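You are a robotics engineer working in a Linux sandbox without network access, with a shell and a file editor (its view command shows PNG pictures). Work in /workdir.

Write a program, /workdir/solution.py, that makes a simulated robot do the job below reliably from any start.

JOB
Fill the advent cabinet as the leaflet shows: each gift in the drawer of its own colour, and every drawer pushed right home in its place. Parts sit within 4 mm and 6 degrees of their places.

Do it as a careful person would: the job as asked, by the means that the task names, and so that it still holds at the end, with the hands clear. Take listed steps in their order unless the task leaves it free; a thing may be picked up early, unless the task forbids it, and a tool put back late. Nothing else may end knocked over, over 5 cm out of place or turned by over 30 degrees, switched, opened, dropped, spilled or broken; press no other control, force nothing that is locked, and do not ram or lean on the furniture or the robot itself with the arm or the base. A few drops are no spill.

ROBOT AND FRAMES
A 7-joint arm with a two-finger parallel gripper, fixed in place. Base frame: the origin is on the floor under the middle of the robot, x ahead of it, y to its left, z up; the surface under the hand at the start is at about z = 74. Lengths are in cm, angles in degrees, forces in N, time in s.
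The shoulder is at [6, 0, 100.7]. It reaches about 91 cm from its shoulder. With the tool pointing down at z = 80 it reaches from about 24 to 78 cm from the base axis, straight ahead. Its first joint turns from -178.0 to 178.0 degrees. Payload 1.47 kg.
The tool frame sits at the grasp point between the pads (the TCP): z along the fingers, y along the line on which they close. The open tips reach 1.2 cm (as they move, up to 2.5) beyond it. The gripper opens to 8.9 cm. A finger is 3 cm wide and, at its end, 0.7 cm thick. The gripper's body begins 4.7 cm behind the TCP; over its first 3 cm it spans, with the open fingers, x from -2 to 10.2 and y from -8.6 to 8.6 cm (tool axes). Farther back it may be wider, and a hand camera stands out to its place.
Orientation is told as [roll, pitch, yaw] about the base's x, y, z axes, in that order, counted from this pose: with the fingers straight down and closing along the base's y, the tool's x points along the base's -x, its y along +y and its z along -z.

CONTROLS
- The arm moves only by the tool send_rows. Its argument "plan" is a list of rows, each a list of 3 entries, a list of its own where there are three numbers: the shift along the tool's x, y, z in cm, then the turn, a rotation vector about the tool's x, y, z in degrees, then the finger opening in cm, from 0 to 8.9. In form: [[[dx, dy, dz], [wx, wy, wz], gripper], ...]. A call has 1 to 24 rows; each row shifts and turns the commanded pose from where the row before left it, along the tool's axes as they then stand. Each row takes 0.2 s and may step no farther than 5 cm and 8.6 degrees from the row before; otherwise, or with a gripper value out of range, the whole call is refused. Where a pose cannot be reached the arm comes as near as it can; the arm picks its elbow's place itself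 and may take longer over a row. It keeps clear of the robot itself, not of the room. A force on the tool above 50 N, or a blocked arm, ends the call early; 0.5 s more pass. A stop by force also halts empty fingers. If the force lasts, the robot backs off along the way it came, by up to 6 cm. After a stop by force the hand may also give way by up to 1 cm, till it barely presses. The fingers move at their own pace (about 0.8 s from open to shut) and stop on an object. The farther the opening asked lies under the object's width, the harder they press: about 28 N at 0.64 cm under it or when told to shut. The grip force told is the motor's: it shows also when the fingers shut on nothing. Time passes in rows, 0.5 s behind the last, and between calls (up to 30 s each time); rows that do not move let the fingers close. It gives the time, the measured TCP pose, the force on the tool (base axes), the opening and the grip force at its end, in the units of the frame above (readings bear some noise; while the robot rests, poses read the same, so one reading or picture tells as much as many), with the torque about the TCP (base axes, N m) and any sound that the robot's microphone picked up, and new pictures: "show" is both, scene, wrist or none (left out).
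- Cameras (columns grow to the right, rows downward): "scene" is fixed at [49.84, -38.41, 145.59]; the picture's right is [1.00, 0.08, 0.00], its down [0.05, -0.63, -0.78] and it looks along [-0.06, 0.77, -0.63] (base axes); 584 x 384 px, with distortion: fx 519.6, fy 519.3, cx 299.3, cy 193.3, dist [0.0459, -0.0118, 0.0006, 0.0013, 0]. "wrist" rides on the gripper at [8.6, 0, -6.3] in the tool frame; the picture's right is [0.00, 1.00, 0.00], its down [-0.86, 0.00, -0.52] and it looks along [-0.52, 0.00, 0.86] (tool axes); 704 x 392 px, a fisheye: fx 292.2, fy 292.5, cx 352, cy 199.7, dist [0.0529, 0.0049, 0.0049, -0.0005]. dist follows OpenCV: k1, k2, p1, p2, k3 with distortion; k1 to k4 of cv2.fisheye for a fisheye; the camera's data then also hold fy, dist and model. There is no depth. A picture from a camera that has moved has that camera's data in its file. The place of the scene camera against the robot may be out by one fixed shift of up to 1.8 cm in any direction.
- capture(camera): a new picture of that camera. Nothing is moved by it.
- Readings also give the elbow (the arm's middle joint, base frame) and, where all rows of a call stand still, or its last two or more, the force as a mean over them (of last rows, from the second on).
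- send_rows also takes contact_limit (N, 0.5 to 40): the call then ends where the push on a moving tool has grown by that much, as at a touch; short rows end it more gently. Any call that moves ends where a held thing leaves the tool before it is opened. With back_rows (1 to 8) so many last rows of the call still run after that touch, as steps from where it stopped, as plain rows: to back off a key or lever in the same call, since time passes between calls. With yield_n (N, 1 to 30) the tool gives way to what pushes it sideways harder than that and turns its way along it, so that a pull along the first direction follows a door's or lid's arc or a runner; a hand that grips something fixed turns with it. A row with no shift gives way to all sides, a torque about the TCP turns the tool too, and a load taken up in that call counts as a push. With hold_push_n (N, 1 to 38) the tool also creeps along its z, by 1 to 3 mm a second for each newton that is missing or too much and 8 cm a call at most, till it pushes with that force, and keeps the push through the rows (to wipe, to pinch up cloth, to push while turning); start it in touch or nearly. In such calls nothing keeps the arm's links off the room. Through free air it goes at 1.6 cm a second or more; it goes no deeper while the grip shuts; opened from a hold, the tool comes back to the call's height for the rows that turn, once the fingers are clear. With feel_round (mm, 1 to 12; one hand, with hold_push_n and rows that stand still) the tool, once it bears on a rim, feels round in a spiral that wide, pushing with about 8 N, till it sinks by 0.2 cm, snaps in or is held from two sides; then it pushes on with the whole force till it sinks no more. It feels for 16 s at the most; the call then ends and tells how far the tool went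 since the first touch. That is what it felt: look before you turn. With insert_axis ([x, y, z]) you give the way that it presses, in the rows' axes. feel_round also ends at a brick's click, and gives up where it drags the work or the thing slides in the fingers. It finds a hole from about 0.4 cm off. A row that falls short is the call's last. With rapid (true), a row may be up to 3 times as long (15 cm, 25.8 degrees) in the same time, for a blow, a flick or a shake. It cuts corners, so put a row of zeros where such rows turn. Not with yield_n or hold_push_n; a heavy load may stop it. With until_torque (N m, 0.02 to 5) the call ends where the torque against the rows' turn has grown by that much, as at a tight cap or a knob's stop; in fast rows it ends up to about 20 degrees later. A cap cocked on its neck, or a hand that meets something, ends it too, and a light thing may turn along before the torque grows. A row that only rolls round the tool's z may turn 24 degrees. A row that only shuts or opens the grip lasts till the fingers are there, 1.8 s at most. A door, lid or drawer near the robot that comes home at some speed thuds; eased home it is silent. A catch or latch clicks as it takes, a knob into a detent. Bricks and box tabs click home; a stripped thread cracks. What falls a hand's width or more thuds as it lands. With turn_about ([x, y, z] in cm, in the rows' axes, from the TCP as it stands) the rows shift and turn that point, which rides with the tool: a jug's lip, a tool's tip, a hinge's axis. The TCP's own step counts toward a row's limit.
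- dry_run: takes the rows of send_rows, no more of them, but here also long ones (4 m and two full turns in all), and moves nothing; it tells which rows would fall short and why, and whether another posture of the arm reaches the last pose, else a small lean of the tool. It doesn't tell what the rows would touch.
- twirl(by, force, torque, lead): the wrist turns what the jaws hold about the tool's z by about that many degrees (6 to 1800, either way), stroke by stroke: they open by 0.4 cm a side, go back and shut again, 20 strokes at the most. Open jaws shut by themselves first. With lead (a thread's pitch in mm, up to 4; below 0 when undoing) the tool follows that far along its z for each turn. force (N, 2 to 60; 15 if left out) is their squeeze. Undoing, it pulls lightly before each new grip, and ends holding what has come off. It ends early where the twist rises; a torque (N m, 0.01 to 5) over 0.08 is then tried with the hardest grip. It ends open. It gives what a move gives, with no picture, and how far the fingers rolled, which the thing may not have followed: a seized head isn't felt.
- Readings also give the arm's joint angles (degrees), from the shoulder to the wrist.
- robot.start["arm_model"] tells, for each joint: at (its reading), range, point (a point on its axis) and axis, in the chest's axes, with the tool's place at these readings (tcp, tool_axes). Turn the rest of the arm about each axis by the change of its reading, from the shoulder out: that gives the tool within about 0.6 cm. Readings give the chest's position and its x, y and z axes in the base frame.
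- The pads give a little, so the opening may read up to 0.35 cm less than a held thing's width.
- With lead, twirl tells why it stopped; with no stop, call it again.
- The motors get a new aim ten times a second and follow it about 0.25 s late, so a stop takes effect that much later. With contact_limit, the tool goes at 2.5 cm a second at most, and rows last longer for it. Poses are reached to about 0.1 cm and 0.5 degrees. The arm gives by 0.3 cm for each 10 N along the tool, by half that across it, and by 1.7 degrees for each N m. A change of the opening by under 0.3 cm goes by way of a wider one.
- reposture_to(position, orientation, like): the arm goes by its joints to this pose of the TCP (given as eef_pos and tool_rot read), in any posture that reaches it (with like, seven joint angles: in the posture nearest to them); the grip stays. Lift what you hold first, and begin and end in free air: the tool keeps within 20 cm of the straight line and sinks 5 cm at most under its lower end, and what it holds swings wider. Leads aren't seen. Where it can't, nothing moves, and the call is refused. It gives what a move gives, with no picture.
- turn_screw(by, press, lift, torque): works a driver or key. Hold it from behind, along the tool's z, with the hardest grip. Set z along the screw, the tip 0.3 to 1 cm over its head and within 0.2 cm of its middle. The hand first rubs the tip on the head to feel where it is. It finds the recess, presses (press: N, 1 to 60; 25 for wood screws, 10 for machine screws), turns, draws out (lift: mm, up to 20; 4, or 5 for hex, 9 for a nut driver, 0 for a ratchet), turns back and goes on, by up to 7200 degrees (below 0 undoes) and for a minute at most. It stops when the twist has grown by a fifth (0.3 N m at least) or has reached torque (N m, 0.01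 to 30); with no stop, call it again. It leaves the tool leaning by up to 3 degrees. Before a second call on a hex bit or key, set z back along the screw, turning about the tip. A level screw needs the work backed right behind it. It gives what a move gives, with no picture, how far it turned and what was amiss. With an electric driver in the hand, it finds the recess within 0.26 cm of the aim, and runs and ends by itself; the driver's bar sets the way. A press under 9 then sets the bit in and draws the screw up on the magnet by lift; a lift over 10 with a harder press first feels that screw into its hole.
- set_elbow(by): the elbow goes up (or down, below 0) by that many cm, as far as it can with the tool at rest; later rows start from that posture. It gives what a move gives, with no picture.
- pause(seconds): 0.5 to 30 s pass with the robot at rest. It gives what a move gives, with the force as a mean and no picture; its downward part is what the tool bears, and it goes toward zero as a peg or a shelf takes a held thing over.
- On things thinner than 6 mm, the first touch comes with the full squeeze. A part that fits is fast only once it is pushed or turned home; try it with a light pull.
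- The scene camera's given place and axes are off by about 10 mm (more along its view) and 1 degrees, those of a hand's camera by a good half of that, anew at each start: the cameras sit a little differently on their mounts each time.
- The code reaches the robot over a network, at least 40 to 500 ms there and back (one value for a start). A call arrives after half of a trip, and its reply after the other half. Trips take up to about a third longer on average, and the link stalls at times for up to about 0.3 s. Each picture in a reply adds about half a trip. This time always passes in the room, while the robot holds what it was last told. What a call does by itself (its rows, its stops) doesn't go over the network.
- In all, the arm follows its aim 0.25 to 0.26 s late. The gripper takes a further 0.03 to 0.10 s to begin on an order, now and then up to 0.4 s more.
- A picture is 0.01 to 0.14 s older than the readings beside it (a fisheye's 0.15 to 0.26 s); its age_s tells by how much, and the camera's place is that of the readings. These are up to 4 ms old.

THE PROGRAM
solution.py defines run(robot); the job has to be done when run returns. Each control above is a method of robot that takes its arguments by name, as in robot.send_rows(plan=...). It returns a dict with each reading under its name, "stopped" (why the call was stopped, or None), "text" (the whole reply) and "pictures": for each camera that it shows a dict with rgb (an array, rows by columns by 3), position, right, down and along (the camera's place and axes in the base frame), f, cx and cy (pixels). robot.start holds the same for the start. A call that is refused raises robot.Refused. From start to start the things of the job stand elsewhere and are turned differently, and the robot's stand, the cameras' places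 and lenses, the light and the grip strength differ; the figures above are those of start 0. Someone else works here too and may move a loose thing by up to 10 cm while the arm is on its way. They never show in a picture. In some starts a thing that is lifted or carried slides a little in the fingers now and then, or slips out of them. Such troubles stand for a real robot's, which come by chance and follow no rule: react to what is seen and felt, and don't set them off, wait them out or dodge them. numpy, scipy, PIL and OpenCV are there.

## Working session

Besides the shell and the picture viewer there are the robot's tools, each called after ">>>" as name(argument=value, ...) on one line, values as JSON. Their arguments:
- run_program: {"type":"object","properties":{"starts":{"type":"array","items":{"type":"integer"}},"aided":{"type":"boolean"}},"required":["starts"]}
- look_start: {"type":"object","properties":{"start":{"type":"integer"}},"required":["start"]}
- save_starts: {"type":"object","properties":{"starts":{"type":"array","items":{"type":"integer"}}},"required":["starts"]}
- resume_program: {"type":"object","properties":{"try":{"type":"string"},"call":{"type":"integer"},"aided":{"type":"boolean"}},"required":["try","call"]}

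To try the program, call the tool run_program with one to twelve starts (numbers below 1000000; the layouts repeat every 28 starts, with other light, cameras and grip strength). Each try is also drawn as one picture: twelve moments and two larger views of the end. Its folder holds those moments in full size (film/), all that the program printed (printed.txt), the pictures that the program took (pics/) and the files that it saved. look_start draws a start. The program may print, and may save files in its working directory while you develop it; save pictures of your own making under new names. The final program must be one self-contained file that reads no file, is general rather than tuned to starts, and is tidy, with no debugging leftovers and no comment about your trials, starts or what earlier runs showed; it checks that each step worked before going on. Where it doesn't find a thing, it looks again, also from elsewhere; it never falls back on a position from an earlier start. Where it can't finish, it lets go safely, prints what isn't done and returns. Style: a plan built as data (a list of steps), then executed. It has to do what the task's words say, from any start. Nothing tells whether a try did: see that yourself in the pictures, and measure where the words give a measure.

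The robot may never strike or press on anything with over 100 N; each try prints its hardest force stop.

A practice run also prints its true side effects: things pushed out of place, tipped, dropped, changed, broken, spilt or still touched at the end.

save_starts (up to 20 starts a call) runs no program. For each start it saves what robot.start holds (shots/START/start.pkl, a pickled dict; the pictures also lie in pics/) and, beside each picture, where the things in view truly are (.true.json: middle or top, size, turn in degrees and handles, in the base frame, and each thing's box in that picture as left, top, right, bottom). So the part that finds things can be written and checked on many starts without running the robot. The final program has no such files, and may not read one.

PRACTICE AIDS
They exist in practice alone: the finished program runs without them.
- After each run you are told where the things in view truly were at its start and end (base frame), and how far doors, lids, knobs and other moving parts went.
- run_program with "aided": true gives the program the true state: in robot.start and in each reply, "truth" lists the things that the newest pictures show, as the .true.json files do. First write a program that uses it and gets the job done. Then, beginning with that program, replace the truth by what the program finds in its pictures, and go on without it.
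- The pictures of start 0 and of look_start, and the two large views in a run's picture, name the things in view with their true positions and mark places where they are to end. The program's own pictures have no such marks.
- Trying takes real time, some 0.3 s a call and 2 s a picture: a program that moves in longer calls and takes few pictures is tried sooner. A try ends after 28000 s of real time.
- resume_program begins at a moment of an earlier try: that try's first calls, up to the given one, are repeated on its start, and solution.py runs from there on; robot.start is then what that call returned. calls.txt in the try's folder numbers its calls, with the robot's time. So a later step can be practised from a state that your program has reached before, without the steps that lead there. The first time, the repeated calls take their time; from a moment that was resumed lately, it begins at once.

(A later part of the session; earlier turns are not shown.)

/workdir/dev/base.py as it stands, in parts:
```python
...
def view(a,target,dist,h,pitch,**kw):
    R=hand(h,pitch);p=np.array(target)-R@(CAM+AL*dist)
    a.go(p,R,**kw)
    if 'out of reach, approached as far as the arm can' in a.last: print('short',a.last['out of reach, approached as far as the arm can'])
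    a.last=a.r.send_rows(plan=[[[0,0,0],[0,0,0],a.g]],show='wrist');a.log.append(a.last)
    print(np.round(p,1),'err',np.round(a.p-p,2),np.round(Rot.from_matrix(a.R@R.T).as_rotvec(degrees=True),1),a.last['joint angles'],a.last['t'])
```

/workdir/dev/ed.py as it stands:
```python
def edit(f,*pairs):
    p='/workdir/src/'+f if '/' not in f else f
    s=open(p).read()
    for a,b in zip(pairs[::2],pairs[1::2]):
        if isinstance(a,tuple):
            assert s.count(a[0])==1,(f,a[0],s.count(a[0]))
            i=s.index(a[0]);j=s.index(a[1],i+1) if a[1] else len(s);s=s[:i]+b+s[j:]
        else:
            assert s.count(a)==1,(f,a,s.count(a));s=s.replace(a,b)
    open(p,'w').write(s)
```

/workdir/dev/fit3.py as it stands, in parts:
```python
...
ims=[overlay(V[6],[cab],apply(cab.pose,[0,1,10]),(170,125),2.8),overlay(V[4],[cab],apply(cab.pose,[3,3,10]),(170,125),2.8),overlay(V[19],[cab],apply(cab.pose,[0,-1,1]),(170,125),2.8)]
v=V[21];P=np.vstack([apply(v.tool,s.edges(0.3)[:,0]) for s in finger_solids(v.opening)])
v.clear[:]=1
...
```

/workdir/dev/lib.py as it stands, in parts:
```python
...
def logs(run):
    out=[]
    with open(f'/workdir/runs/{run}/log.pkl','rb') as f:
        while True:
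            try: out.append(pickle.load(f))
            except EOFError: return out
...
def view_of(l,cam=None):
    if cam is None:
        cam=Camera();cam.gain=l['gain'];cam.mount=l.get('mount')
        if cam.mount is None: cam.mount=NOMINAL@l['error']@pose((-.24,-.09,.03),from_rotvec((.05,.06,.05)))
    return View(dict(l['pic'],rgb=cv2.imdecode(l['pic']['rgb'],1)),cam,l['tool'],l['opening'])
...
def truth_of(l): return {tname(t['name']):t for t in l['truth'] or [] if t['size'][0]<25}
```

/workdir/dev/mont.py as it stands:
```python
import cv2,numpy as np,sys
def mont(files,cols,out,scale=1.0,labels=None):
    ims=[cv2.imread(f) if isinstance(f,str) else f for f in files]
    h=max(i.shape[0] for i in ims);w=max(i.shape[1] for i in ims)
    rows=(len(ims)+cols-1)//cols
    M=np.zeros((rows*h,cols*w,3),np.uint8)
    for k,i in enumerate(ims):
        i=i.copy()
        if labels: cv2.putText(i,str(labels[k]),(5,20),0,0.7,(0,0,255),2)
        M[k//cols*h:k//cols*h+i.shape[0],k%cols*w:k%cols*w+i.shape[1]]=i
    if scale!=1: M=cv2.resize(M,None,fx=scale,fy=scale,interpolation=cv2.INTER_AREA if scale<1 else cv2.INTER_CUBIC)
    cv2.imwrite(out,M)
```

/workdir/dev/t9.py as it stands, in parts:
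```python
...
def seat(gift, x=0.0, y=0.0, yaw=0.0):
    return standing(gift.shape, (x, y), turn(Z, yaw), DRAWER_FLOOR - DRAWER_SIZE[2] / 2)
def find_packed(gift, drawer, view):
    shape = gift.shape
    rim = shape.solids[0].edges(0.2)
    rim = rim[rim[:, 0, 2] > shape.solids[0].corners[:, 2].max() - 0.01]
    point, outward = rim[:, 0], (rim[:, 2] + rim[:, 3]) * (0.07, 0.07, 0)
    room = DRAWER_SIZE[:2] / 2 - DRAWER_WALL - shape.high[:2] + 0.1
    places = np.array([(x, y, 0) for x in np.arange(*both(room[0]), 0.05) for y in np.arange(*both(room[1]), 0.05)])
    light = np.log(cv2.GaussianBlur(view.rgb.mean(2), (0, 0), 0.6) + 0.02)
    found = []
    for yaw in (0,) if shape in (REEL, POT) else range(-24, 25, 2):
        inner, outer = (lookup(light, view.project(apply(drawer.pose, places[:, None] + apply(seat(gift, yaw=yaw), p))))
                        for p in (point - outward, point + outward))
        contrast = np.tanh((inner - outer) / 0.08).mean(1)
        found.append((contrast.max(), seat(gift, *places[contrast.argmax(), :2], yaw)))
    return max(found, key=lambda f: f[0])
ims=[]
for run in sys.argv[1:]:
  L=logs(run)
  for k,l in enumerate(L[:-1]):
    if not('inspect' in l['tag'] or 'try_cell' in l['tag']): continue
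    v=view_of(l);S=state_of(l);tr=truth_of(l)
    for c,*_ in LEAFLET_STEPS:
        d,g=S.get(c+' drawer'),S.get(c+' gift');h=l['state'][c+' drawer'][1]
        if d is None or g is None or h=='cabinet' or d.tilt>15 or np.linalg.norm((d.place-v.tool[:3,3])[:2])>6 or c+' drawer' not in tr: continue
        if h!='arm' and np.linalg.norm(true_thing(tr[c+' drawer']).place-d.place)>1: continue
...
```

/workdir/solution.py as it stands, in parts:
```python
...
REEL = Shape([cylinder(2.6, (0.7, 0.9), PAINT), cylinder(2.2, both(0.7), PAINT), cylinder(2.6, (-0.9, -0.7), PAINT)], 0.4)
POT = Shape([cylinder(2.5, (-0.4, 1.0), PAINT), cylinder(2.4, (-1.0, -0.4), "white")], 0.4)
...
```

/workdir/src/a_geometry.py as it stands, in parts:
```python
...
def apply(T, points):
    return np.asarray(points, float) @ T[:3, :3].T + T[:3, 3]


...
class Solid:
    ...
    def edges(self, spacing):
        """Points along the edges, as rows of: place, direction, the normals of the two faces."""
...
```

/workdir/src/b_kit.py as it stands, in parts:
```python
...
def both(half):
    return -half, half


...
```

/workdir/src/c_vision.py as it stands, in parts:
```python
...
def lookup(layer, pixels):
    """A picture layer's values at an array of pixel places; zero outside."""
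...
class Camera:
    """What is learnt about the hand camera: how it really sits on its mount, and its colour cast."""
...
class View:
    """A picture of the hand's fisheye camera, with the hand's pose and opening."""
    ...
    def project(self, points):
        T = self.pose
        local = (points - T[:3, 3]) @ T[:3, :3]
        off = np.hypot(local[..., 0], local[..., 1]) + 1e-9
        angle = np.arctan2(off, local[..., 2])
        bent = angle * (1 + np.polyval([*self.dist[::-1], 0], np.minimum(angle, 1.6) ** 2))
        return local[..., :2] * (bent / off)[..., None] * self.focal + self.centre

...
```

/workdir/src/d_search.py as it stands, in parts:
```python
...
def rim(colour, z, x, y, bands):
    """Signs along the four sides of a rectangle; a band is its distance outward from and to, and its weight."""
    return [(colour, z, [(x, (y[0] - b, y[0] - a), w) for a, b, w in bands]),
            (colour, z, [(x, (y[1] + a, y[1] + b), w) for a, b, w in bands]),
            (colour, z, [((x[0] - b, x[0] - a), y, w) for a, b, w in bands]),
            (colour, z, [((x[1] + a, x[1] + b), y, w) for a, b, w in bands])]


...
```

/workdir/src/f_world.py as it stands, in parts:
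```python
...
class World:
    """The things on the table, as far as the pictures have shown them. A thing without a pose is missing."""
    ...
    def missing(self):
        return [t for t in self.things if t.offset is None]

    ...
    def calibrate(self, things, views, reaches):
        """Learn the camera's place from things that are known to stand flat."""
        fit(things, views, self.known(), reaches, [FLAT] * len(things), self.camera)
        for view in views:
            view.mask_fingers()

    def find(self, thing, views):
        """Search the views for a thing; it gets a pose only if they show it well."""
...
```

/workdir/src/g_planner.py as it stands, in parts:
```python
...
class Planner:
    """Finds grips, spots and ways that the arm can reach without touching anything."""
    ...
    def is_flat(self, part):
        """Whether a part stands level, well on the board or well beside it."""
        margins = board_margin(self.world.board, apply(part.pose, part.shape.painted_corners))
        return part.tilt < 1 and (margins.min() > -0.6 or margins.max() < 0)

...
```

View /tmp/v.png

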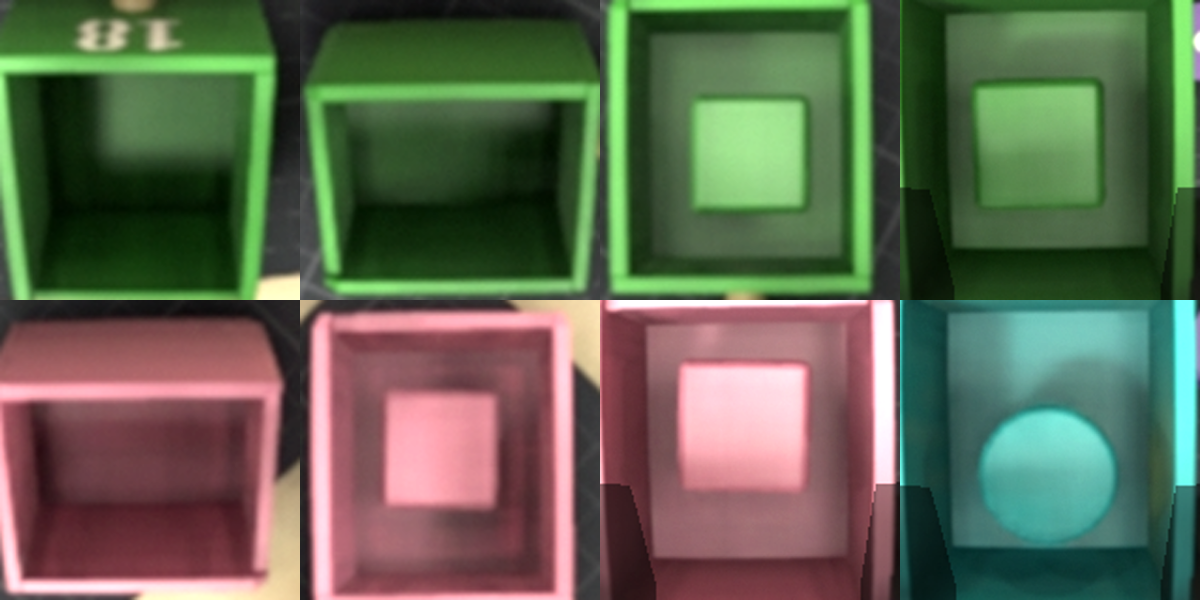

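```bash
cd /workdir/dev && python - <<'E'
from ed import *
edit('/workdir/dev/t9.py',("    point, outward","    room"),"    point, inward = rim[:, 0], -(rim[:, 2] + rim[:, 3]) * (1, 1, 0)\n",
("    places =","ims=[]"),'''    light = np.log(cv2.GaussianBlur(view.rgb.mean(2), (0, 0), 0.6) + 0.02)

    def best(xs, ys, yaws):
        places, found = np.array(list(itertools.product(xs, ys, [0]))), []
        for yaw in [0] if shape in (REEL, POT) else yaws:
            rings = apply(seat(gift, yaw=yaw), point + np.multiply.outer(INS, inward))
            rings = lookup(light, view.project(apply(drawer.pose, rings[:, None] + places[:, None])))
            contrast = np.tanh((2 * rings[1] - rings[0] - rings[2]) / SC).mean(1)
            found.append((contrast.max(), *places[contrast.argmax(), :2], yaw))
        return max(found)
    _, x, y, yaw = best(np.arange(*both(room[0]), 0.1), np.arange(*both(room[1]), 0.1), range(-30, 31, 6))
    near = np.linspace(-1, 1, 9)
    score, x, y, yaw = best(x + 0.12 * near, y + 0.12 * near, yaw + 4 * near)
    return score, seat(gift, x, y, yaw)
import os
INS=eval(os.environ.get('INS','(0,.2,.4)'));SC=float(os.environ.get('SC',.15))
''',"edges(0.2)","edges(0.3)")
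E
for ins in "(0,.2,.4)" "(0.03,.23,.43)" ; do echo $ins; INS=$ins OMP_NUM_THREADS=1 timeout 500 python t9.py 011_start2 2>&1 | sort -k3,3 -s| head -60; done
```

```text
(0,.2,.4)
10 red -- None 0.51 [-0.72 -1.35] 0 None 0.0s
14 green -- None 0.65 [-0.77 -1.1 ] 2 None 0.3s
16 green -- None 0.63 [ 0.5 -1.3] -2 None 0.2s
25 yellow -- None 0.43 [0.76 0.56] 0 None 0.1s
26 yellow -- None 0.28 [ 0.59 -1.11] 0 None 0.1s
27 yellow -- None 0.42 [0.82 1.23] 0 None 0.0s
32 blue -- None 0.62 [0.53 1.44] 5 None 0.3s
33 blue -- None 0.68 [ 0.63 -1.45] 1 None 0.2s
39 orange -- None 0.45 [-0.21  1.28] 6 None 0.2s
56 pink -- None 0.56 [-0.5 -1.3] 3 None 0.2s
60 teal -- None 0.50 [-0.21 -0.44] 0 None 0.1s
67 teal -- None 0.46 [-0.24  1.29] 0 None 0.0s
68 orange -- None 0.49 [-0.21  1.31] 3 None 0.2s
73 orange -- None 0.55 [0.49 1.47] 0 None 0.2s
77 purple -- None 0.49 [ 0.93 -0.96] 0 None 0.0s
80 purple -- None 0.43 [ 0.51 -0.72] 0 None 0.0s
11 red in None 0.85 [ 0.04 -0.49] 0 (array([ 0.04, -0.01]), -25) 0.0s
12 red in arm 0.69 [ 0.01 -0.52] 0 (array([ 0.01, -0.04]), -25) 0.0s
17 green in None 0.90 [ 0.1 -0.2] 0 (array([-0.01,  0.04]), 0) 0.2s
18 green in arm 0.57 [-0.13  1.1 ] 2 (array([-0.06,  1.22]), 0) 0.3s
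28 yellow in None 0.98 [-0.64 -0.31] 0 (array([0.03, 0.06]), -27) 0.0s
29 yellow in arm 0.99 [0.29 1.22] 0 (array([0.01, 0.  ]), -21) 0.0s
34 blue in None 0.98 [-0.04 -0.15] 0 (array([ 0.  , -0.06]), 0) 0.2s
37 blue in None 0.98 [-0.04 -0.12] 0 (array([ 0.  , -0.03]), 0) 0.2s
38 blue in None 0.98 [-0.04 -0.15] 0 (array([ 0.  , -0.06]), 0) 0.3s
39 blue in None 0.98 [-0.07 -0.16] 0 (array([0.03, 0.04]), 0) 0.2s
40 blue in arm 0.93 [-0.08 -0.19] 0 (array([ 0.  , -0.07]), 0) 0.2s
57 pink in None 0.98 [-0.04  0.24] -1 (array([ 0.08, -0.06]), -1) 0.2s
58 pink in arm 0.94 [-0.   0.5] 0 (array([-0.02, -0.01]), -1) 0.2s
68 teal in None 0.99 [ 0.16 -0.57] 0 (array([0.06, 0.03]), -25) 0.0s
69 teal in arm 0.91 [ 0.06 -0.51] 0 (array([-0.08,  0.11]), -25) 0.0s
74 orange in None 0.99 [-0.07  0.08] 0 (array([0.05, 0.09]), 0) 0.2s
75 orange in arm 0.92 [-0.17  0.14] 1 (array([ 0.02, -0.02]), 0) 0.2s
81 purple in None 0.87 [0.21 0.04] 0 None 0.0s
82 purple in arm 0.86 [0.08 1.15] 0 None 0.0s
(0.03,.23,.43)
10 red -- None 0.49 [-0.75 -1.35] 0 None 0.0s
14 green -- None 0.65 [-0.8  -1.13] 2 None 0.2s
16 green -- None 0.58 [ 0.7  -1.43] 1 None 0.2s
25 yellow -- None 0.44 [0.79 0.55] 0 None 0.0s
26 yellow -- None 0.27 [ 0.63 -1.14] 0 None 0.0s
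27 yellow -- None 0.40 [ 0.86 -0.84] 0 None 0.0s
32 blue -- None 0.63 [0.5  1.47] 3 None 0.3s
33 blue -- None 0.66 [ 0.66 -1.46] 0 None 0.2s
39 orange -- None 0.44 [-0.24  1.31] 7 None 0.2s
56 pink -- None 0.55 [-0.53 -1.33] 2 None 0.3s
60 teal -- None 0.51 [-0.24 -0.44] 0 None 0.0s
67 teal -- None 0.47 [-0.24  1.29] 0 None 0.0s
68 orange -- None 0.47 [-0.24  1.31] 5 None 0.3s
73 orange -- None 0.52 [0.5  1.47] 1 None 0.2s
77 purple -- None 0.47 [ 0.93 -0.99] 0 None 0.0s
80 purple -- None 0.41 [0.71 0.54] 0 None 0.0s
11 red in None 0.67 [ 0.07 -0.49] 0 (array([ 0.07, -0.01]), -25) 0.0s
12 red in arm 0.57 [ 0.08 -0.33] 0 (array([0.08, 0.15]), -25) 0.0s
17 green in None 0.95 [ 0.1 -0.2] 0 (array([-0.01,  0.04]), 0) 0.2s
18 green in arm 0.84 [-0.1  -0.04] 1 (array([-0.03,  0.08]), 0) 0.2s
28 yellow in None 0.96 [-0.64 -0.31] 0 (array([0.03, 0.06]), -27) 0.0s
29 yellow in arm 0.99 [0.29 1.2 ] 0 (array([ 0.01, -0.02]), -21) 0.0s
34 blue in None 0.94 [-0.04 -0.13] 0 (array([ 0.  , -0.04]), 0) 0.2s
37 blue in None 0.92 [-0.04 -0.12] 0 (array([ 0.  , -0.03]), 0) 0.2s
38 blue in None 0.94 [-0.04 -0.12] 0 (array([ 0.  , -0.03]), 0) 0.2s
39 blue in None 0.96 [-0.07 -0.16] 0 (array([0.03, 0.04]), 0) 0.2s
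40 blue in arm 0.89 [-0.07 -0.19] 0 (array([ 0.01, -0.07]), 0) 0.2s
57 pink in None 0.97 [-0.04  0.24] -1 (array([ 0.08, -0.06]), -1) 0.3s
58 pink in arm 0.94 [-0.   0.5] 0 (array([-0.02, -0.01]), -1) 0.3s
68 teal in None 0.98 [ 0.16 -0.57] 0 (array([0.06, 0.03]), -25) 0.0s
69 teal in arm 0.91 [ 0.06 -0.54] 0 (array([-0.08,  0.08]), -25) 0.1s
74 orange in None 0.95 [-0.07  0.08] 0 (array([0.05, 0.09]), 0) 0.3s
75 orange in arm 0.86 [-0.17  0.14] 1 (array([ 0.02, -0.02]), 0) 0.3s
81 purple in None 0.69 [0.21 0.04] 0 None 0.0s
82 purple in arm 0.57 [0.24 1.11] 0 None 0.0s
```

```bash
cd /workdir/dev && python - <<'E'
from ed import *
edit('/workdir/dev/t9.py',
("    def best","    _, x"),'''    sides = np.array([inward @ d > 0.6 for d in (X, Y, -X, -Y)])
    sides = (sides / sides.sum(1, keepdims=True)).T
    rings = point + np.multiply.outer(np.array([0.04, 0.24, 0.44]) - 0.12 * (shape is REEL), inward)

    def best(xs, ys, yaws):
        places, found = np.array(list(itertools.product(xs, ys, [0]))), []
        for yaw in [0] if shape in (REEL, POT) else yaws:
            points = apply(drawer.pose, apply(seat(gift, yaw=yaw), rings)[:, None] + places[:, None])
            outer, middle, inner = lookup(light, view.project(points))
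            contrast = np.tanh((2 * middle - outer - inner) / SC) @ sides
            contrast = (contrast.mean(1) + contrast.min(1)) / 2
            found.append((contrast.max(), *places[contrast.argmax(), :2], yaw))
        return max(found)
''')
E
for sc in .15 .1 ; do echo $sc; SC=$sc OMP_NUM_THREADS=1 timeout 500 python t9.py 011_start2 2>&1 | sort -k3,3 -s| awk '{ if ($3=="--") printf "%s ",$5; else print}' | head -60; done
```

```text
.15
0.28 0.57 0.42 0.34 0.18 0.32 0.47 0.57 0.28 0.35 0.40 0.39 0.29 0.32 0.32 0.34 11 red in None 0.96 [ 0.07 -0.49] 0 (array([ 0.07, -0.01]), -25) 0.0s
12 red in arm 0.93 [ 0.04 -0.56] 0 (array([ 0.04, -0.08]), -25) 0.0s
17 green in None 0.93 [ 0.1  -0.23] -1 (array([-0.01,  0.01]), 0) 0.2s
18 green in arm 0.82 [-0.1  -0.03] 2 (array([-0.03,  0.09]), 0) 0.3s
28 yellow in None 0.93 [-0.67 -0.31] 0 (array([0.  , 0.06]), -27) 0.1s
29 yellow in arm 0.98 [0.29 1.2 ] 0 (array([ 0.01, -0.02]), -21) 0.1s
34 blue in None 0.90 [-0.04 -0.13] 0 (array([ 0.  , -0.04]), 0) 0.2s
37 blue in None 0.86 [-0.04 -0.12] 0 (array([ 0.  , -0.03]), 0) 0.2s
38 blue in None 0.87 [-0.01 -0.12] -1 (array([ 0.03, -0.03]), 0) 0.2s
39 blue in None 0.93 [-0.07 -0.16] 0 (array([0.03, 0.04]), 0) 0.2s
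40 blue in arm 0.82 [-0.1  -0.22] 1 (array([-0.02, -0.1 ]), 0) 0.2s
57 pink in None 0.96 [-0.07  0.27] -1 (array([ 0.05, -0.03]), -1) 0.2s
58 pink in arm 0.88 [-0.    0.47] 0 (array([-0.02, -0.04]), -1) 0.2s
68 teal in None 0.97 [ 0.16 -0.57] 0 (array([0.06, 0.03]), -25) 0.0s
69 teal in arm 0.84 [ 0.06 -0.57] 0 (array([-0.08,  0.05]), -25) 0.0s
74 orange in None 0.90 [-0.07  0.08] 0 (array([0.05, 0.09]), 0) 0.2s
75 orange in arm 0.78 [-0.2   0.11] 1 (array([-0.01, -0.05]), 0) 0.2s
81 purple in None 0.98 [0.21 0.04] 0 None 0.0s
82 purple in arm 0.99 [0.08 1.15] 0 None 0.0s
.1
0.34 0.73 0.55 0.43 0.25 0.42 0.59 0.67 0.34 0.49 0.51 0.49 0.35 0.37 0.36 0.39 11 red in None 0.99 [ 0.07 -0.49] 0 (array([ 0.07, -0.01]), -25) 0.0s
12 red in arm 0.98 [ 0.04 -0.56] 0 (array([ 0.04, -0.08]), -25) 0.1s
17 green in None 0.98 [ 0.1  -0.23] -1 (array([-0.01,  0.01]), 0) 0.3s
18 green in arm 0.86 [-0.1  -0.06] 2 (array([-0.03,  0.06]), 0) 0.3s
28 yellow in None 0.99 [-0.67 -0.31] 0 (array([0.  , 0.06]), -27) 0.0s
29 yellow in arm 1.00 [0.29 1.2 ] 0 (array([ 0.01, -0.02]), -21) 0.0s
34 blue in None 0.96 [-0.04 -0.13] -1 (array([ 0.  , -0.04]), 0) 0.2s
37 blue in None 0.94 [-0.04 -0.12] 0 (array([ 0.  , -0.03]), 0) 0.2s
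38 blue in None 0.95 [-0.01 -0.12] -1 (array([ 0.03, -0.03]), 0) 0.2s
39 blue in None 0.98 [-0.07 -0.16] 0 (array([0.03, 0.04]), 0) 0.2s
40 blue in arm 0.91 [-0.07 -0.19] 1 (array([ 0.01, -0.07]), 0) 0.2s
57 pink in None 0.99 [-0.04  0.27] -1 (array([ 0.08, -0.03]), -1) 0.3s
58 pink in arm 0.95 [-0.   0.5] 1 (array([-0.02, -0.01]), -1) 0.5s
68 teal in None 1.00 [ 0.16 -0.57] 0 (array([0.06, 0.03]), -25) 0.1s
69 teal in arm 0.94 [ 0.06 -0.54] 0 (array([-0.08,  0.08]), -25) 0.0s
74 orange in None 0.97 [-0.07  0.08] 0 (array([0.05, 0.09]), 0) 0.2s
75 orange in arm 0.87 [-0.2   0.11] 1 (array([-0.01, -0.05]), 0) 0.2s
81 purple in None 1.00 [0.21 0.04] 0 None 0.0s
82 purple in arm 1.00 [0.08 1.18] 0 None 0.0s
```

```bash
cd /workdir && tail -5 runs/011_start2/printed.txt; sed -n 1,75p runs/011_start2/calls.txt | cut -c1-150; cat dev/fake.py
```

```text
    [85 c702] home blue drawer True -0.11 0.89
    [85 c702] home orange drawer True -0.03 0.88
    [85 c702] home purple drawer True -0.03 0.75
The cabinet is filled.
    [85 c704] real 1776 cpu 182
1 5.7 s send_rows
2 7.2 s send_rows
3 8.2 s send_rows
4 11.7 s send_rows
5 13.5 s reposture_to
6 14.5 s send_rows
7 15.9 s send_rows
8 18.3 s send_rows
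9 19.4 s send_rows
10 22.7 s send_rows
11 23.8 s send_rows
12 27.4 s send_rows
13 28.5 s send_rows
14 31.8 s send_rows
15 32.8 s send_rows
16 33.9 s send_rows
17 37.9 s send_rows
18 39.0 s send_rows
19 40.0 s send_rows
20 72.0 s send_rows
21 74.2 s send_rows
22 75.8 s send_rows
23 76.9 s send_rows
24 78.5 s send_rows
25 82.2 s send_rows
26 83.3 s send_rows
27 84.9 s send_rows
28 86.4 s send_rows
29 87.6 s send_rows
30 89.8 s send_rows
31 91.5 s send_rows
32 93.0 s send_rows
33 98.0 s send_rows
34 99.1 s send_rows
35 100.9 s send_rows
36 102.0 s send_rows
37 104.6 s send_rows
38 107.0 s send_rows
39 108.4 s send_rows
40 109.5 s send_rows
41 111.5 s send_rows
42 115.9 s send_rows
43 117.6 s send_rows
44 119.0 s send_rows
45 120.8 s send_rows
46 123.8 s send_rows
47 124.9 s send_rows
48 126.0 s send_rows
49 129.4 s send_rows
50 130.4 s send_rows
51 131.4 s send_rows
52 134.3 s send_rows
53 135.3 s send_rows
54 136.8 s send_rows
55 138.8 s send_rows
56 143.1 s send_rows
57 144.1 s send_rows
58 145.8 s send_rows
59 146.8 s send_rows
60 149.3 s send_rows
61 153.8 s send_rows
62 155.0 s send_rows
63 156.8 s send_rows
64 158.0 s send_rows
65 159.8 s send_rows
66 161.4 s send_rows
67 162.9 s send_rows
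68 165.0 s send_rows
69 167.0 s send_rows
70 169.1 s send_rows
71 170.1 s send_rows
72 172.6 s send_rows
73 173.6 s send_rows
74 175.4 s send_rows
75 176.4 s send_rows
"""Kinematic stand-in: the world model is the truth; tests reach, grips, routes and the plan's logic."""
from lib import *
import traceback
class Fake:
    class Refused(Exception): pass
    def __init__(s,i):
        s.start=pickle.load(open(f'/workdir/shots/{i}/start.pkl','rb'));s.K=Kinematics(s.start);s.T=toolof(s.start);s.q=np.array(s.start['joint angles'],float)
        s.op=8.9;s.t=0;s.calls=0;s.pics=0;s.job=None;s.worst=[]
    def reading(s,stopped=None):
        s.calls+=1;s.t+=0.8
        return {'t':s.t,'eef_pos':s.T[:3,3],'tool_rot':Rotation.from_matrix(s.T[:3,:3]@R0).as_euler('xyz',degrees=True),'opening':s.op,'joint angles':s.q.copy(),'stopped':stopped,'wrist_force':[0,0,0]}
    def ik(s):
        q=s.K.solve(s.T,s.q)
        if q is None: q=s.K.posture(s.T)
        if q is None: s.worst.append(s.K.parameters(s.T).round())
        else: s.q=q
    def send_rows(s,plan,show=None,contact_limit=None):
        assert 1<=len(plan)<=24
        for d,w,g in plan:
            assert np.linalg.norm(d)<=5 and np.linalg.norm(w)<=8.6
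            s.T=s.T@pose(d,from_rotvec(w));s.t+=max(.2,np.linalg.norm(d)/2.5 if contact_limit else 0);s.ik()
        if g==0: s.op=s.job.width
        else: s.op=g
        return s.reading()
    def reposture_to(s,position,orientation,like):
        s.q=np.array(like);s.T=pose(position,Rotation.from_euler('xyz',orientation,degrees=True).as_matrix()@R0);s.t+=1.5;s.rep=getattr(s,'rep',0)+1;return s.reading()
def play(i,state=None,verbose=False):
    R=Fake(i);S=state or pickle.load(open(f'/workdir/dev/state{i}.pkl','rb'));picks=[];ev=[]
    class J(Job):
        def __init__(s,r):
            super().__init__(r);r.job=s;w=s.world
            def pic(): r.pics+=1;s.arm.rest();return None
            w.picture=pic;w.review=lambda v:None;w.find=lambda t,v:t.pose is not None;w.calibrate=lambda*a:None
            w.follow_cabinet=lambda v:None;w.follow_load=lambda l,v:(0,0);w.follow_drawer=lambda d,v:True;w.see_gift=lambda*a:None
        def pick(s,t,g):
            s.width=g.width;picks.append(t.name)
            if verbose: print('   pick',t.name,s.kinematics.parameters(t.pose@g.pose).round(),'t %.0f'%R.t)
            super().pick(t,g)
        def travel(s,goal,opening=None):
            try: super().travel(goal,opening)
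            except Setback:
                K=s.kinematics;P=s.planner;ob=P.obstacles([s.load] if s.load else []);op=s.grip.width if s.load else opening
                m='      noway %s -> %s load %s post %s touch %s %s'%(K.parameters(s.arm.pose).round(),K.parameters(goal).round(),s.load and s.load.name,K.posture(goal),[t.name for t in P.touched([P.hand_at(goal,max(op,s.arm.opening))],ob,.1)],[f.name for f in traceback.extract_stack()[-4:-1]])
                if not said: print(m);said.append(m)
                raise
        def reach_for(s,t,choose):
            try: return super().reach_for(t,choose)
            except Setback as e:
                if not said and 'gripped' in str(e):
                    P=s.planner;said.append(1)
                    print('      nogrip',t.name,np.round(s.kinematics.polar(t.place)),'z %.1f tilt %.0f margin %.1f'%(t.place[2],t.tilt,board_margin(s.world.board,t.place)),'leaf',apply(inverse(s.world.leaflet.pose),t.place),'cab',apply(inverse(s.world.cabinet.pose),t.place),[len(list(P.usable_grips(t,loose_grips(t),ob))) for ob in ([],[s.world.leaflet],[s.world.cabinet],None)])
                raise
    said=[]
    def survey(s):
        f=s.lookout(*LOOKOUTS[0]);s.arm.reposture(f,s.kinematics.posture(f))
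        for v in s.views_from(LOOKOUTS): pass
        for t in s.world.things: t.pose=S[t.name]
    G=globals();import lib
    oj,os_=lib.Job,lib.Job.survey;lib.Job.survey=survey
    lib.Job=J;lib.print=lambda m:(ev.append(m),verbose and print(m))
    t0=time.process_time()
    try: lib.run(R)
    except Exception: traceback.print_exc()
    finally: lib.Job=oj;oj.survey=os_
    extra=Counter(picks);extra.subtract({n:1 for n in SHAPES if ' ' in n})
    print(i,ev[-1][:150],'| t %.0f calls %d pics %d rep %d cpu %.0f'%(R.t,R.calls,R.pics,getattr(R,'rep',0),time.process_time()-t0),'short',len(R.worst),R.worst[:1],'extra',sum(v for v in extra.values() if v>0),dict(Counter(e.strip() for e in ev if e[0]==' ')),flush=True)
    return R
if __name__=='__main__':
    for i in eval(sys.argv[1]): play(i,verbose=len(sys.argv)>2)
```

```bash
cd /workdir && cut -c1-170 runs/011_start2/printed.txt | sed -n 1,110p
```

```text
find the things
    [0 c5] reposture
    [6 c19] cam [ 0.74 -0.24  1.18] [-0.04  0.01  0.43] missing [] odd [('yellow drawer', 16)]
stand the cabinet on the board
    [7 c23] cab [-0.15  0.03] -0.18 sup 0.90
    [7 c28] picked cabinet op 0.4 of 0.40 [  63.   55.   93.   -0.   -0. -100.]
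    [7 c32] set down [36.47 46.15 74.9 ]
    [8 c36] cab [0.04 0.05] 0.03 sup 0.83
put the red gift into its drawer
    [9 c44] picked red gift op 2.58 of 2.60 [ 44.  70.  80.   0.   0. -16.]
    [10 c48] load red gift 0.00 0.0 [-0.09  0.01  2.72]
slide the red drawer into its cell
    [11 c67] picked red drawer op 4.81 of 4.80 [ 60.  74.  80. -14. -26. -28.]
    [12 c71] cab [-0.01 -0.  ] -0.28 sup 0.77
    [12 c71] load red drawer 0.05 1.4 [2.14 0.2  2.91]
    [12 c78] cell True [ 0.5  -0.92 -3.1 ] q [ 78.  12. -13. 131. -33.  13.  52.]
push the red drawer home
    [12 c85] t196 row 11: touch  F [0.  0.1 0. ] q  push_home
    [13 c87] cab [-0.03 -0.01] 0.07 sup 0.76
    [13 c87] home red drawer True -0.05 0.91
put the green gift into its drawer
    [14 c97] picked green drawer op 4.8 of 4.80 [41. 38. 80. -0.  0. -1.]
    [14 c101] t230 row 12: touch  F [ 0.3 -0.7  0.2] q  feel_down
    [14 c103] set down [47.75 27.68 76.7 ]
    [15 c113] picked green gift op 2.42 of 2.40 [ 69.  49.  79.   0.  -0. -14.]
    [16 c117] load green gift 0.01 0.0 [-0.05  0.    2.65]
slide the green drawer into its cell
    [17 c135] picked green drawer op 4.81 of 4.80 [ 48.  31.  80.  20. -22.  43.]
    [18 c139] cab [ 0.01 -0.01] 0.06 sup 0.79
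    [18 c139] load green drawer 0.09 1.9 [2.19 0.17 2.85]
    [18 c146] cell True [ 0.07  0.78 -0.8 ] q [ 32.  11.  26. 133. -49.  14.  57.]
push the green drawer home
    [19 c154] cab [-0.01 -0.01] 0.01 sup 0.79
    [19 c154] home green drawer True -0.03 0.91
put the yellow gift into its drawer
    [21 c162] find yellow drawer [60.24 25.41 76.7 ] tilt 14 [0.85 0.38 0.   2.  ]
    [21 c168] picked yellow drawer op 4.82 of 4.80 [ 60.  25.  81.  10.  -4. -23.]
    [21 c171] t371 row 11: touch  F [-0.7  0.7 -0.1] q  feel_down
    [21 c173] set down [51.05 24.37 76.7 ]
    [22 c183] picked yellow gift op 2.43 of 2.52 [ 50.  62.  80. -42. -16. -70.]
    [22 c188] set down [26.72 40.12 75.9 ]
    [23 c195] picked yellow gift op 2.43 of 2.50 [ 45.  62.  80.   0.  -0. -56.]
  the yellow gift slipped out of the fingers
    [23 c198] t430 row 1: the held thing left the tool  F [0.3 0.7 1.6] q  travel
  the arm was stopped on its way
put the yellow gift into its drawer
    [25 c211] picked yellow drawer op 5.61 of 5.60 [ 51.  28.  81.   0.  -0. -51.]
    [25 c214] t466 row 11: touch  F [-0.6  0.2 -0.2] q  feel_down
    [25 c216] set down [52.57 25.9  76.7 ]
    [26 c223] picked yellow gift op 2.43 of 2.50 [ 50.  34.  81.   0.  -0. -67.]
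    [27 c227] load yellow gift 0.21 0.0 [-0.24  0.2   2.74]
slide the yellow drawer into its cell
    [28 c250] picked yellow drawer op 4.81 of 4.80 [ 55.  26.  80.  25.  17. 124.]
    [29 c254] cab [0.04 0.04] 0.20 sup 0.80
    [29 c254] load yellow drawer 0.16 0.3 [2.03 0.21 2.84]
    [29 c258] cell True [-0.42 -0.71 -2.  ] q [-84. -10. 140. 142.   3.   0.  10.]
push the yellow drawer home
    [29 c264] t564 row 11: touch  F [ 0.7 -0.4  0.5] q  push_home
    [30 c266] cab [-0.01 -0.01] -0.05 sup 0.78
    [30 c266] home yellow drawer True -0.04 0.95
put the blue gift into its drawer
    [30 c270] reposture
    [31 c271] find blue gift [35.13 32.25 75.81] tilt 0 [0.76 0.32 0.   1.  ]
    [31 c275] picked blue gift op 2.21 of 2.20 [ 43.  48.  80.   0.   0. -28.]
    [33 c282] load blue gift 0.00 0.0 [-0.04 -0.    2.65]
slide the blue drawer into its cell
    [33 c296] reposture
  the blue drawer can't be gripped as it lies
slide the blue drawer into its cell
    [38 c317] picked blue drawer op 4.81 of 4.80 [56. 89. 81. -0. -0. 81.]
    [38 c320] t674 row 12: touch  F [0.1 1.2 1.3] q  feel_down
    [38 c322] set down [ 8.61 54.65 76.7 ]
    [39 c325] find blue drawer [ 8.68 54.75 76.7 ] tilt 0 [0.8  0.35 0.   1.  ]
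    [39 c330] picked blue drawer op 4.79 of 4.80 [ 52.  85.  80.  20. -22.  43.]
    [40 c334] cab [ 0.02 -0.  ] 0.13 sup 0.77
    [40 c334] load blue drawer 0.10 1.4 [2.22 0.23 2.84]
    [40 c341] cell True [ 0.49 -0.21 -2.1 ] q [ 28.   7.  17. 141. -26.   4.  25.]
push the blue drawer home
    [41 c349] cab [0.12 0.15] 0.94 sup 0.77
    [41 c349] home blue drawer True -0.06 0.88
put the pink gift into its drawer
    [43 c356] find pink gift [14.87 38.86 75.04] tilt 29 [ 0.88 -0.1   0.03  2.  ]
  the pink gift can't be gripped as it lies
put the pink gift into its drawer
    [46 c367] find pink gift [14.9  38.92 74.9 ] tilt 0 [ 0.6 -0.3  0.   2. ]
  the fingers didn't close squarely on the pink gift
put the pink gift into its drawer
    [47 c381] reposture
    [49 c385] find pink gift [14.91 38.93 75.16] tilt 22 [ 0.52 -0.44  0.08  2.  ]
  the pink gift can't be gripped as it lies
put the pink gift into its drawer
    [50 c393] reposture
    [52 c402] picked pink gift op 2.42 of 2.40 [ 39.  77.  79. -15. -26. -32.]
    [52 c406] t847 row 12: touch  F [-0.2  0.   1.1] q  feel_down
    [52 c408] set down [ 6.38 52.81 75.8 ]
    [53 c410] NOT FOUND pink gift 1
  the pink gift is no longer where it was
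    [54 c414] find pink gift [ 6.89 52.69 75.8 ] tilt 0 [0.47 0.   0.   1.  ]
put the pink gift into its drawer
    [55 c423] picked pink gift op 2.39 of 2.40 [53. 89. 80. -0.  0.  1.]
    [56 c427] load pink gift 0.01 0.0 [0.02 0.   2.72]
slide the pink drawer into its cell
    [57 c442] picked pink drawer op 4.79 of 4.80 [  43.   28.   80.  -27.   14. -118.]
    [58 c447] cab [-0.03  0.02] -0.28 sup 0.80
    [58 c447] load pink drawer 0.14 1.6 [1.97 0.2  2.68]
    [58 c450] t940 row 8: touch  F [0.3 0.2 0.3] q  try_cell
    [58 c451] cell True [-1.   -0.41 -0.3 ] q [ 68.  19.  -6. 129. -53.   7.  68.]
push the pink drawer home
    [59 c459] cab [-0.01 -0.01] -0.05 sup 0.80
    [59 c459] home pink drawer True -0.03 0.86
```

```bash
cd /workdir; cat dev/a3.py dev/a7.py dev/v1.py
```

```text
from lib import *
def calls(run):
    out=[]
    with open(f'/workdir/runs/{run}/calls.pkl','rb') as f:
        while True:
            try: out.append(pickle.load(f))
            except EOFError: return out
if __name__=='__main__':
    C=calls(sys.argv[1]);K=Kinematics(pickle.load(open('/workdir/shots/2/start.pkl','rb')))
    a,b=int(sys.argv[2]),int(sys.argv[3]);st=int(sys.argv[4]) if len(sys.argv)>4 else 1
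    for i in range(a,b,st):
        c=C[i];print(i,'%.1f'%c['t'],K.parameters(toolof(c)).round(1),np.round(c['joint angles']).astype(int),'el',np.round(c['elbow']).astype(int),c['opening'],np.array(c['wrist_force']),(c['stopped'] or '')[:30])
from a3 import *
run=sys.argv[1];C=calls(run);K=Kinematics(pickle.load(open('/workdir/shots/2/start.pkl','rb')))
for c,*_ in LEAFLET_STEPS:
    last=None;print(c)
    for i,r in enumerate(C):
        t=truth_of(r)
        if c+' gift' in t and c+' drawer' in t:
            d=true_thing(t[c+' drawer']);g=t[c+' gift'];p=apply(inverse(d.pose),g['centre'])
            if np.linalg.norm(p)<3.5 and (last is None or np.linalg.norm(p-last)>.17):
                last=p;T=toolof(r);print('  ',i,p,'yaw',wrap(g['yaw']-t[c+' drawer']['yaw']),'tilt',g.get('tilt'),t[c+' drawer'].get('tilt'),'tcp',apply(inverse(d.pose),T[:3,3]),'op',r['opening'],'d',d.place)
from lib import *
# usage: run name indices [r]
run,name,idx=sys.argv[1],sys.argv[2],eval(sys.argv[3]);r=int(sys.argv[4]) if len(sys.argv)>4 else 60
L=logs(run);ims=[]
for i in idx:
    l=L[i];v=view_of(l);S=state_of(L[min(i+1,len(L)-1)]);S0=state_of(l);tr=truth_of(l).get(name)
    t=S.get(name) or S0.get(name)
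    if L[min(i+1,len(L)-1)]['state'][name][1]=='arm': t=S0.get(name)
    c=np.array(tr['centre']) if tr else t.place
    print(i,l['tag'],'t%.0f'%l['t'],'truth',tr and (tr['centre'],tr['yaw'],tr.get('tilt')),'est',t and (t.place,round(heading(t.pose[:3,0])),round(t.tilt)))
    im=overlay(v,[t] if t else [],c,r,max(1,160//r));cv2.putText(im,str(i),(3,15),0,.5,(0,255,0));ims.append(im)
n=min(len(ims),1280//ims[0].shape[1])
while len(ims)%n: ims.append(ims[0]*0)
cv2.imwrite('/tmp/v.png',np.vstack([np.hstack(ims[k:k+n]) for k in range(0,len(ims),n)]))
```

```bash
cd /workdir/dev && python v1.py 011_start2 'pink gift' 'range(42,56)' 40 | cut -c1-200 | head -20
```

```text
42 reach_for>inspect>look t734 truth ([15.0, 39.1, 75.3], 46.0, 26) est (array([14.92, 38.79, 74.9 ]), 47, 0)
43 reach_for>inspect>look t738 truth ([15.0, 39.1, 75.3], 46.0, 26) est (array([14.87, 38.86, 75.04]), 41, 29)
44 run>regroup>views_from t746 truth ([15.0, 39.1, 75.3], 46.0, 26) est (array([14.87, 38.86, 75.04]), 41, 29)
45 reach_for>inspect>look t754 truth ([15.0, 39.1, 75.3], 46.0, 26) est (array([14.87, 38.86, 75.04]), 41, 29)
46 reach_for>inspect>look t758 truth ([15.0, 39.1, 75.3], 46.0, 26) est (array([14.9 , 38.92, 74.9 ]), 46, 0)
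47 run>regroup>views_from t782 truth ([15.0, 39.0, 75.3], 46.0, 25) est (array([14.9 , 38.92, 74.9 ]), 46, 0)
48 reach_for>inspect>look t795 truth ([15.0, 39.0, 75.3], 46.0, 25) est (array([14.9 , 38.92, 74.9 ]), 46, 0)
49 reach_for>inspect>look t798 truth ([15.0, 39.0, 75.3], 46.0, 25) est (array([14.91, 38.93, 75.16]), 49, 22)
50 run>regroup>views_from t810 truth ([15.0, 39.0, 75.3], 46.0, 25) est (array([14.91, 38.93, 75.16]), 49, 22)
51 reach_for>inspect>look t822 truth ([15.0, 39.0, 75.3], 46.0, 25) est (array([14.91, 38.93, 75.16]), 49, 22)
52 reach_for>inspect>look t826 truth ([15.0, 39.0, 75.3], 46.0, 25) est (array([ 6.38, 52.81, 75.8 ]), 0, 0)
53 reach_for>inspect>look t853 truth ([6.9, 52.9, 75.8], 0.0, 0) est (array([ 6.38, 52.81, 75.8 ]), 0, 0)
54 run>regroup>views_from t863 truth ([6.9, 52.9, 75.8], 0.0, 0) est (array([ 6.89, 52.69, 75.8 ]), 1, 0)
55 reach_for>inspect>look t870 truth ([6.9, 52.9, 75.8], 0.0, 0) est (array([ 6.89, 52.69, 75.8 ]), 1, 0)
```

View /tmp/v.png

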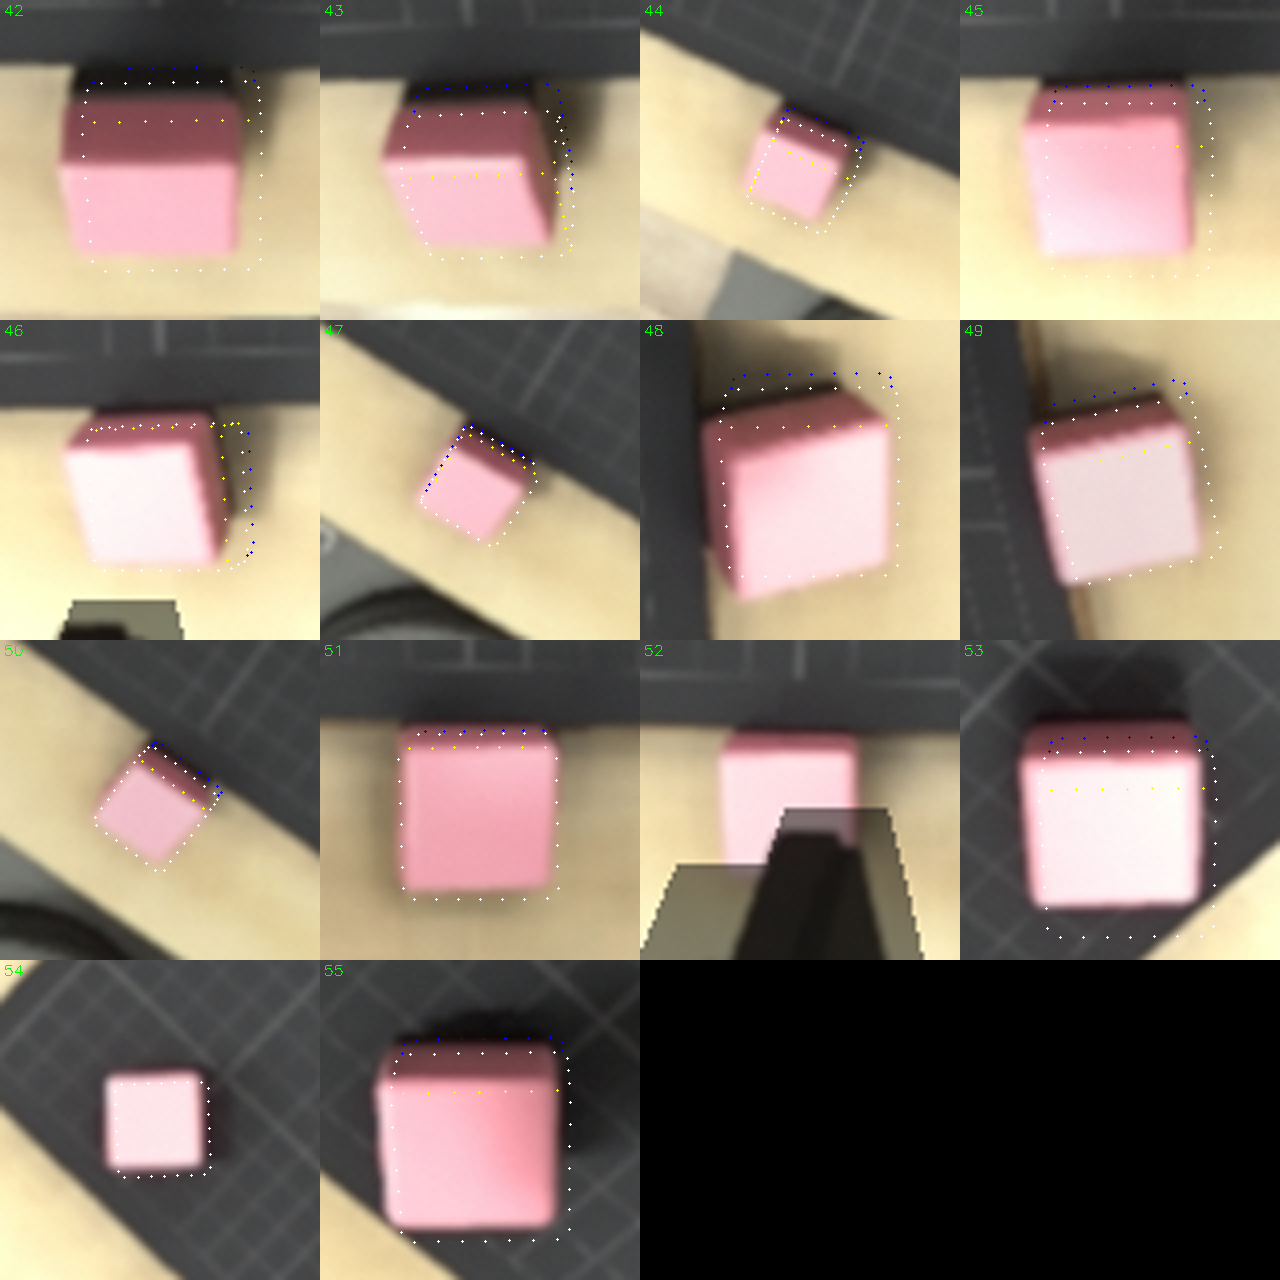

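```bash
cd /workdir/dev && cat > t11.py <<'E'
from lib import *
def recal(L,n=7):
    cam=Camera();V=[View(dict(l['pic'],rgb=cv2.imdecode(l['pic']['rgb'],1)),cam,l['tool'],l['opening']) for l in L[:n]]
    w=World(None);w.camera=cam;P=Planner(None,w)
    w.find(w.board,V);w.calibrate([w.board],V,[10,7,4,3])
    for t in w.missing(): w.find(t,V)
    level=[d for d in w.drawers.values() if d.pose is not None and P.is_flat(d)]
    w.calibrate([w.board,*level],V,[4,3,3]);return w
if __name__=='__main__':
    L=logs('011_start2');w=recal(L);print(w.camera.mount[:3,3],view_of(L[9]).camera.mount[:3,3])
    pickle.dump((w.camera.mount,w.camera.gain,w.board.pose),open('cal011.pkl','wb'))
    for k in range(42,56):
        v=view_of(L[k],w.camera);t=truth_of(L[k])['pink gift'];u=v.project(np.array(t['centre'])+Z*.8+np.array([(0,0,0),(.7,0,0),(0,.7,0),(-.7,0,0),(0,-.7,0)]))
        print(k,np.hstack([lookup(v.hsv,u)*[1,100,100],lookup(v.glare,u)[:,None]*9]).round().astype(int).tolist())
E
OMP_NUM_THREADS=1 python t11.py | head -20
```

```text
[ 8.24  0.69 -5.14] [ 8.28  0.5  -5.11]
42 [[349, 24, 100, 9], [354, 41, 64, 0], [354, 42, 62, 0], [348, 24, 100, 9], [348, 25, 100, 9]]
43 [[348, 21, 99, 9], [353, 28, 78, 0], [354, 32, 79, 0], [350, 20, 99, 9], [349, 22, 99, 9]]
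44 [[346, 19, 100, 9], [351, 24, 96, 6], [351, 25, 93, 3], [346, 19, 100, 9], [345, 20, 100, 9]]
45 [[347, 23, 100, 9], [351, 29, 100, 9], [349, 24, 100, 9], [339, 13, 100, 9], [345, 21, 100, 9]]
46 [[0, 3, 100, 9], [354, 7, 100, 9], [352, 13, 99, 9], [94, 3, 100, 9], [350, 5, 100, 9]]
47 [[347, 22, 100, 9], [350, 24, 95, 5], [351, 25, 93, 2], [348, 21, 100, 9], [347, 22, 100, 9]]
48 [[353, 11, 100, 9], [352, 25, 100, 9], [352, 13, 100, 9], [355, 10, 100, 9], [355, 10, 100, 9]]
49 [[3, 9, 94, 3], [3, 10, 94, 3], [4, 10, 94, 3], [1, 9, 94, 2], [6, 9, 94, 3]]
50 [[348, 21, 95, 4], [350, 22, 93, 2], [349, 22, 92, 1], [347, 20, 94, 3], [348, 21, 95, 3]]
51 [[350, 29, 97, 8], [349, 25, 98, 9], [350, 27, 98, 8], [351, 31, 95, 4], [350, 32, 95, 4]]
52 [[350, 13, 100, 9], [351, 12, 100, 9], [351, 12, 100, 9], [350, 12, 100, 9], [357, 12, 88, 0]]
53 [[350, 4, 100, 9], [355, 4, 100, 9], [345, 7, 100, 9], [350, 5, 100, 9], [24, 3, 100, 9]]
54 [[348, 9, 100, 9], [348, 10, 100, 9], [348, 10, 100, 9], [349, 10, 100, 9], [350, 9, 100, 9]]
55 [[348, 24, 100, 9], [352, 35, 97, 8], [350, 28, 100, 9], [346, 21, 100, 9], [346, 21, 100, 9]]
```

```bash
cd /workdir/dev && python - <<'E'
import cv2,glob,numpy as np
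ims=[cv2.resize(cv2.imread(glob.glob(f'/workdir/shots/{i}/pics/*wrist.png')[0]),(224,125),interpolation=cv2.INTER_AREA) for i in range(28)]
cv2.imwrite('/tmp/v.png',np.vstack([np.hstack(ims[k:k+4]) for k in range(0,28,4)]))
E
```

```text
(no output)
```

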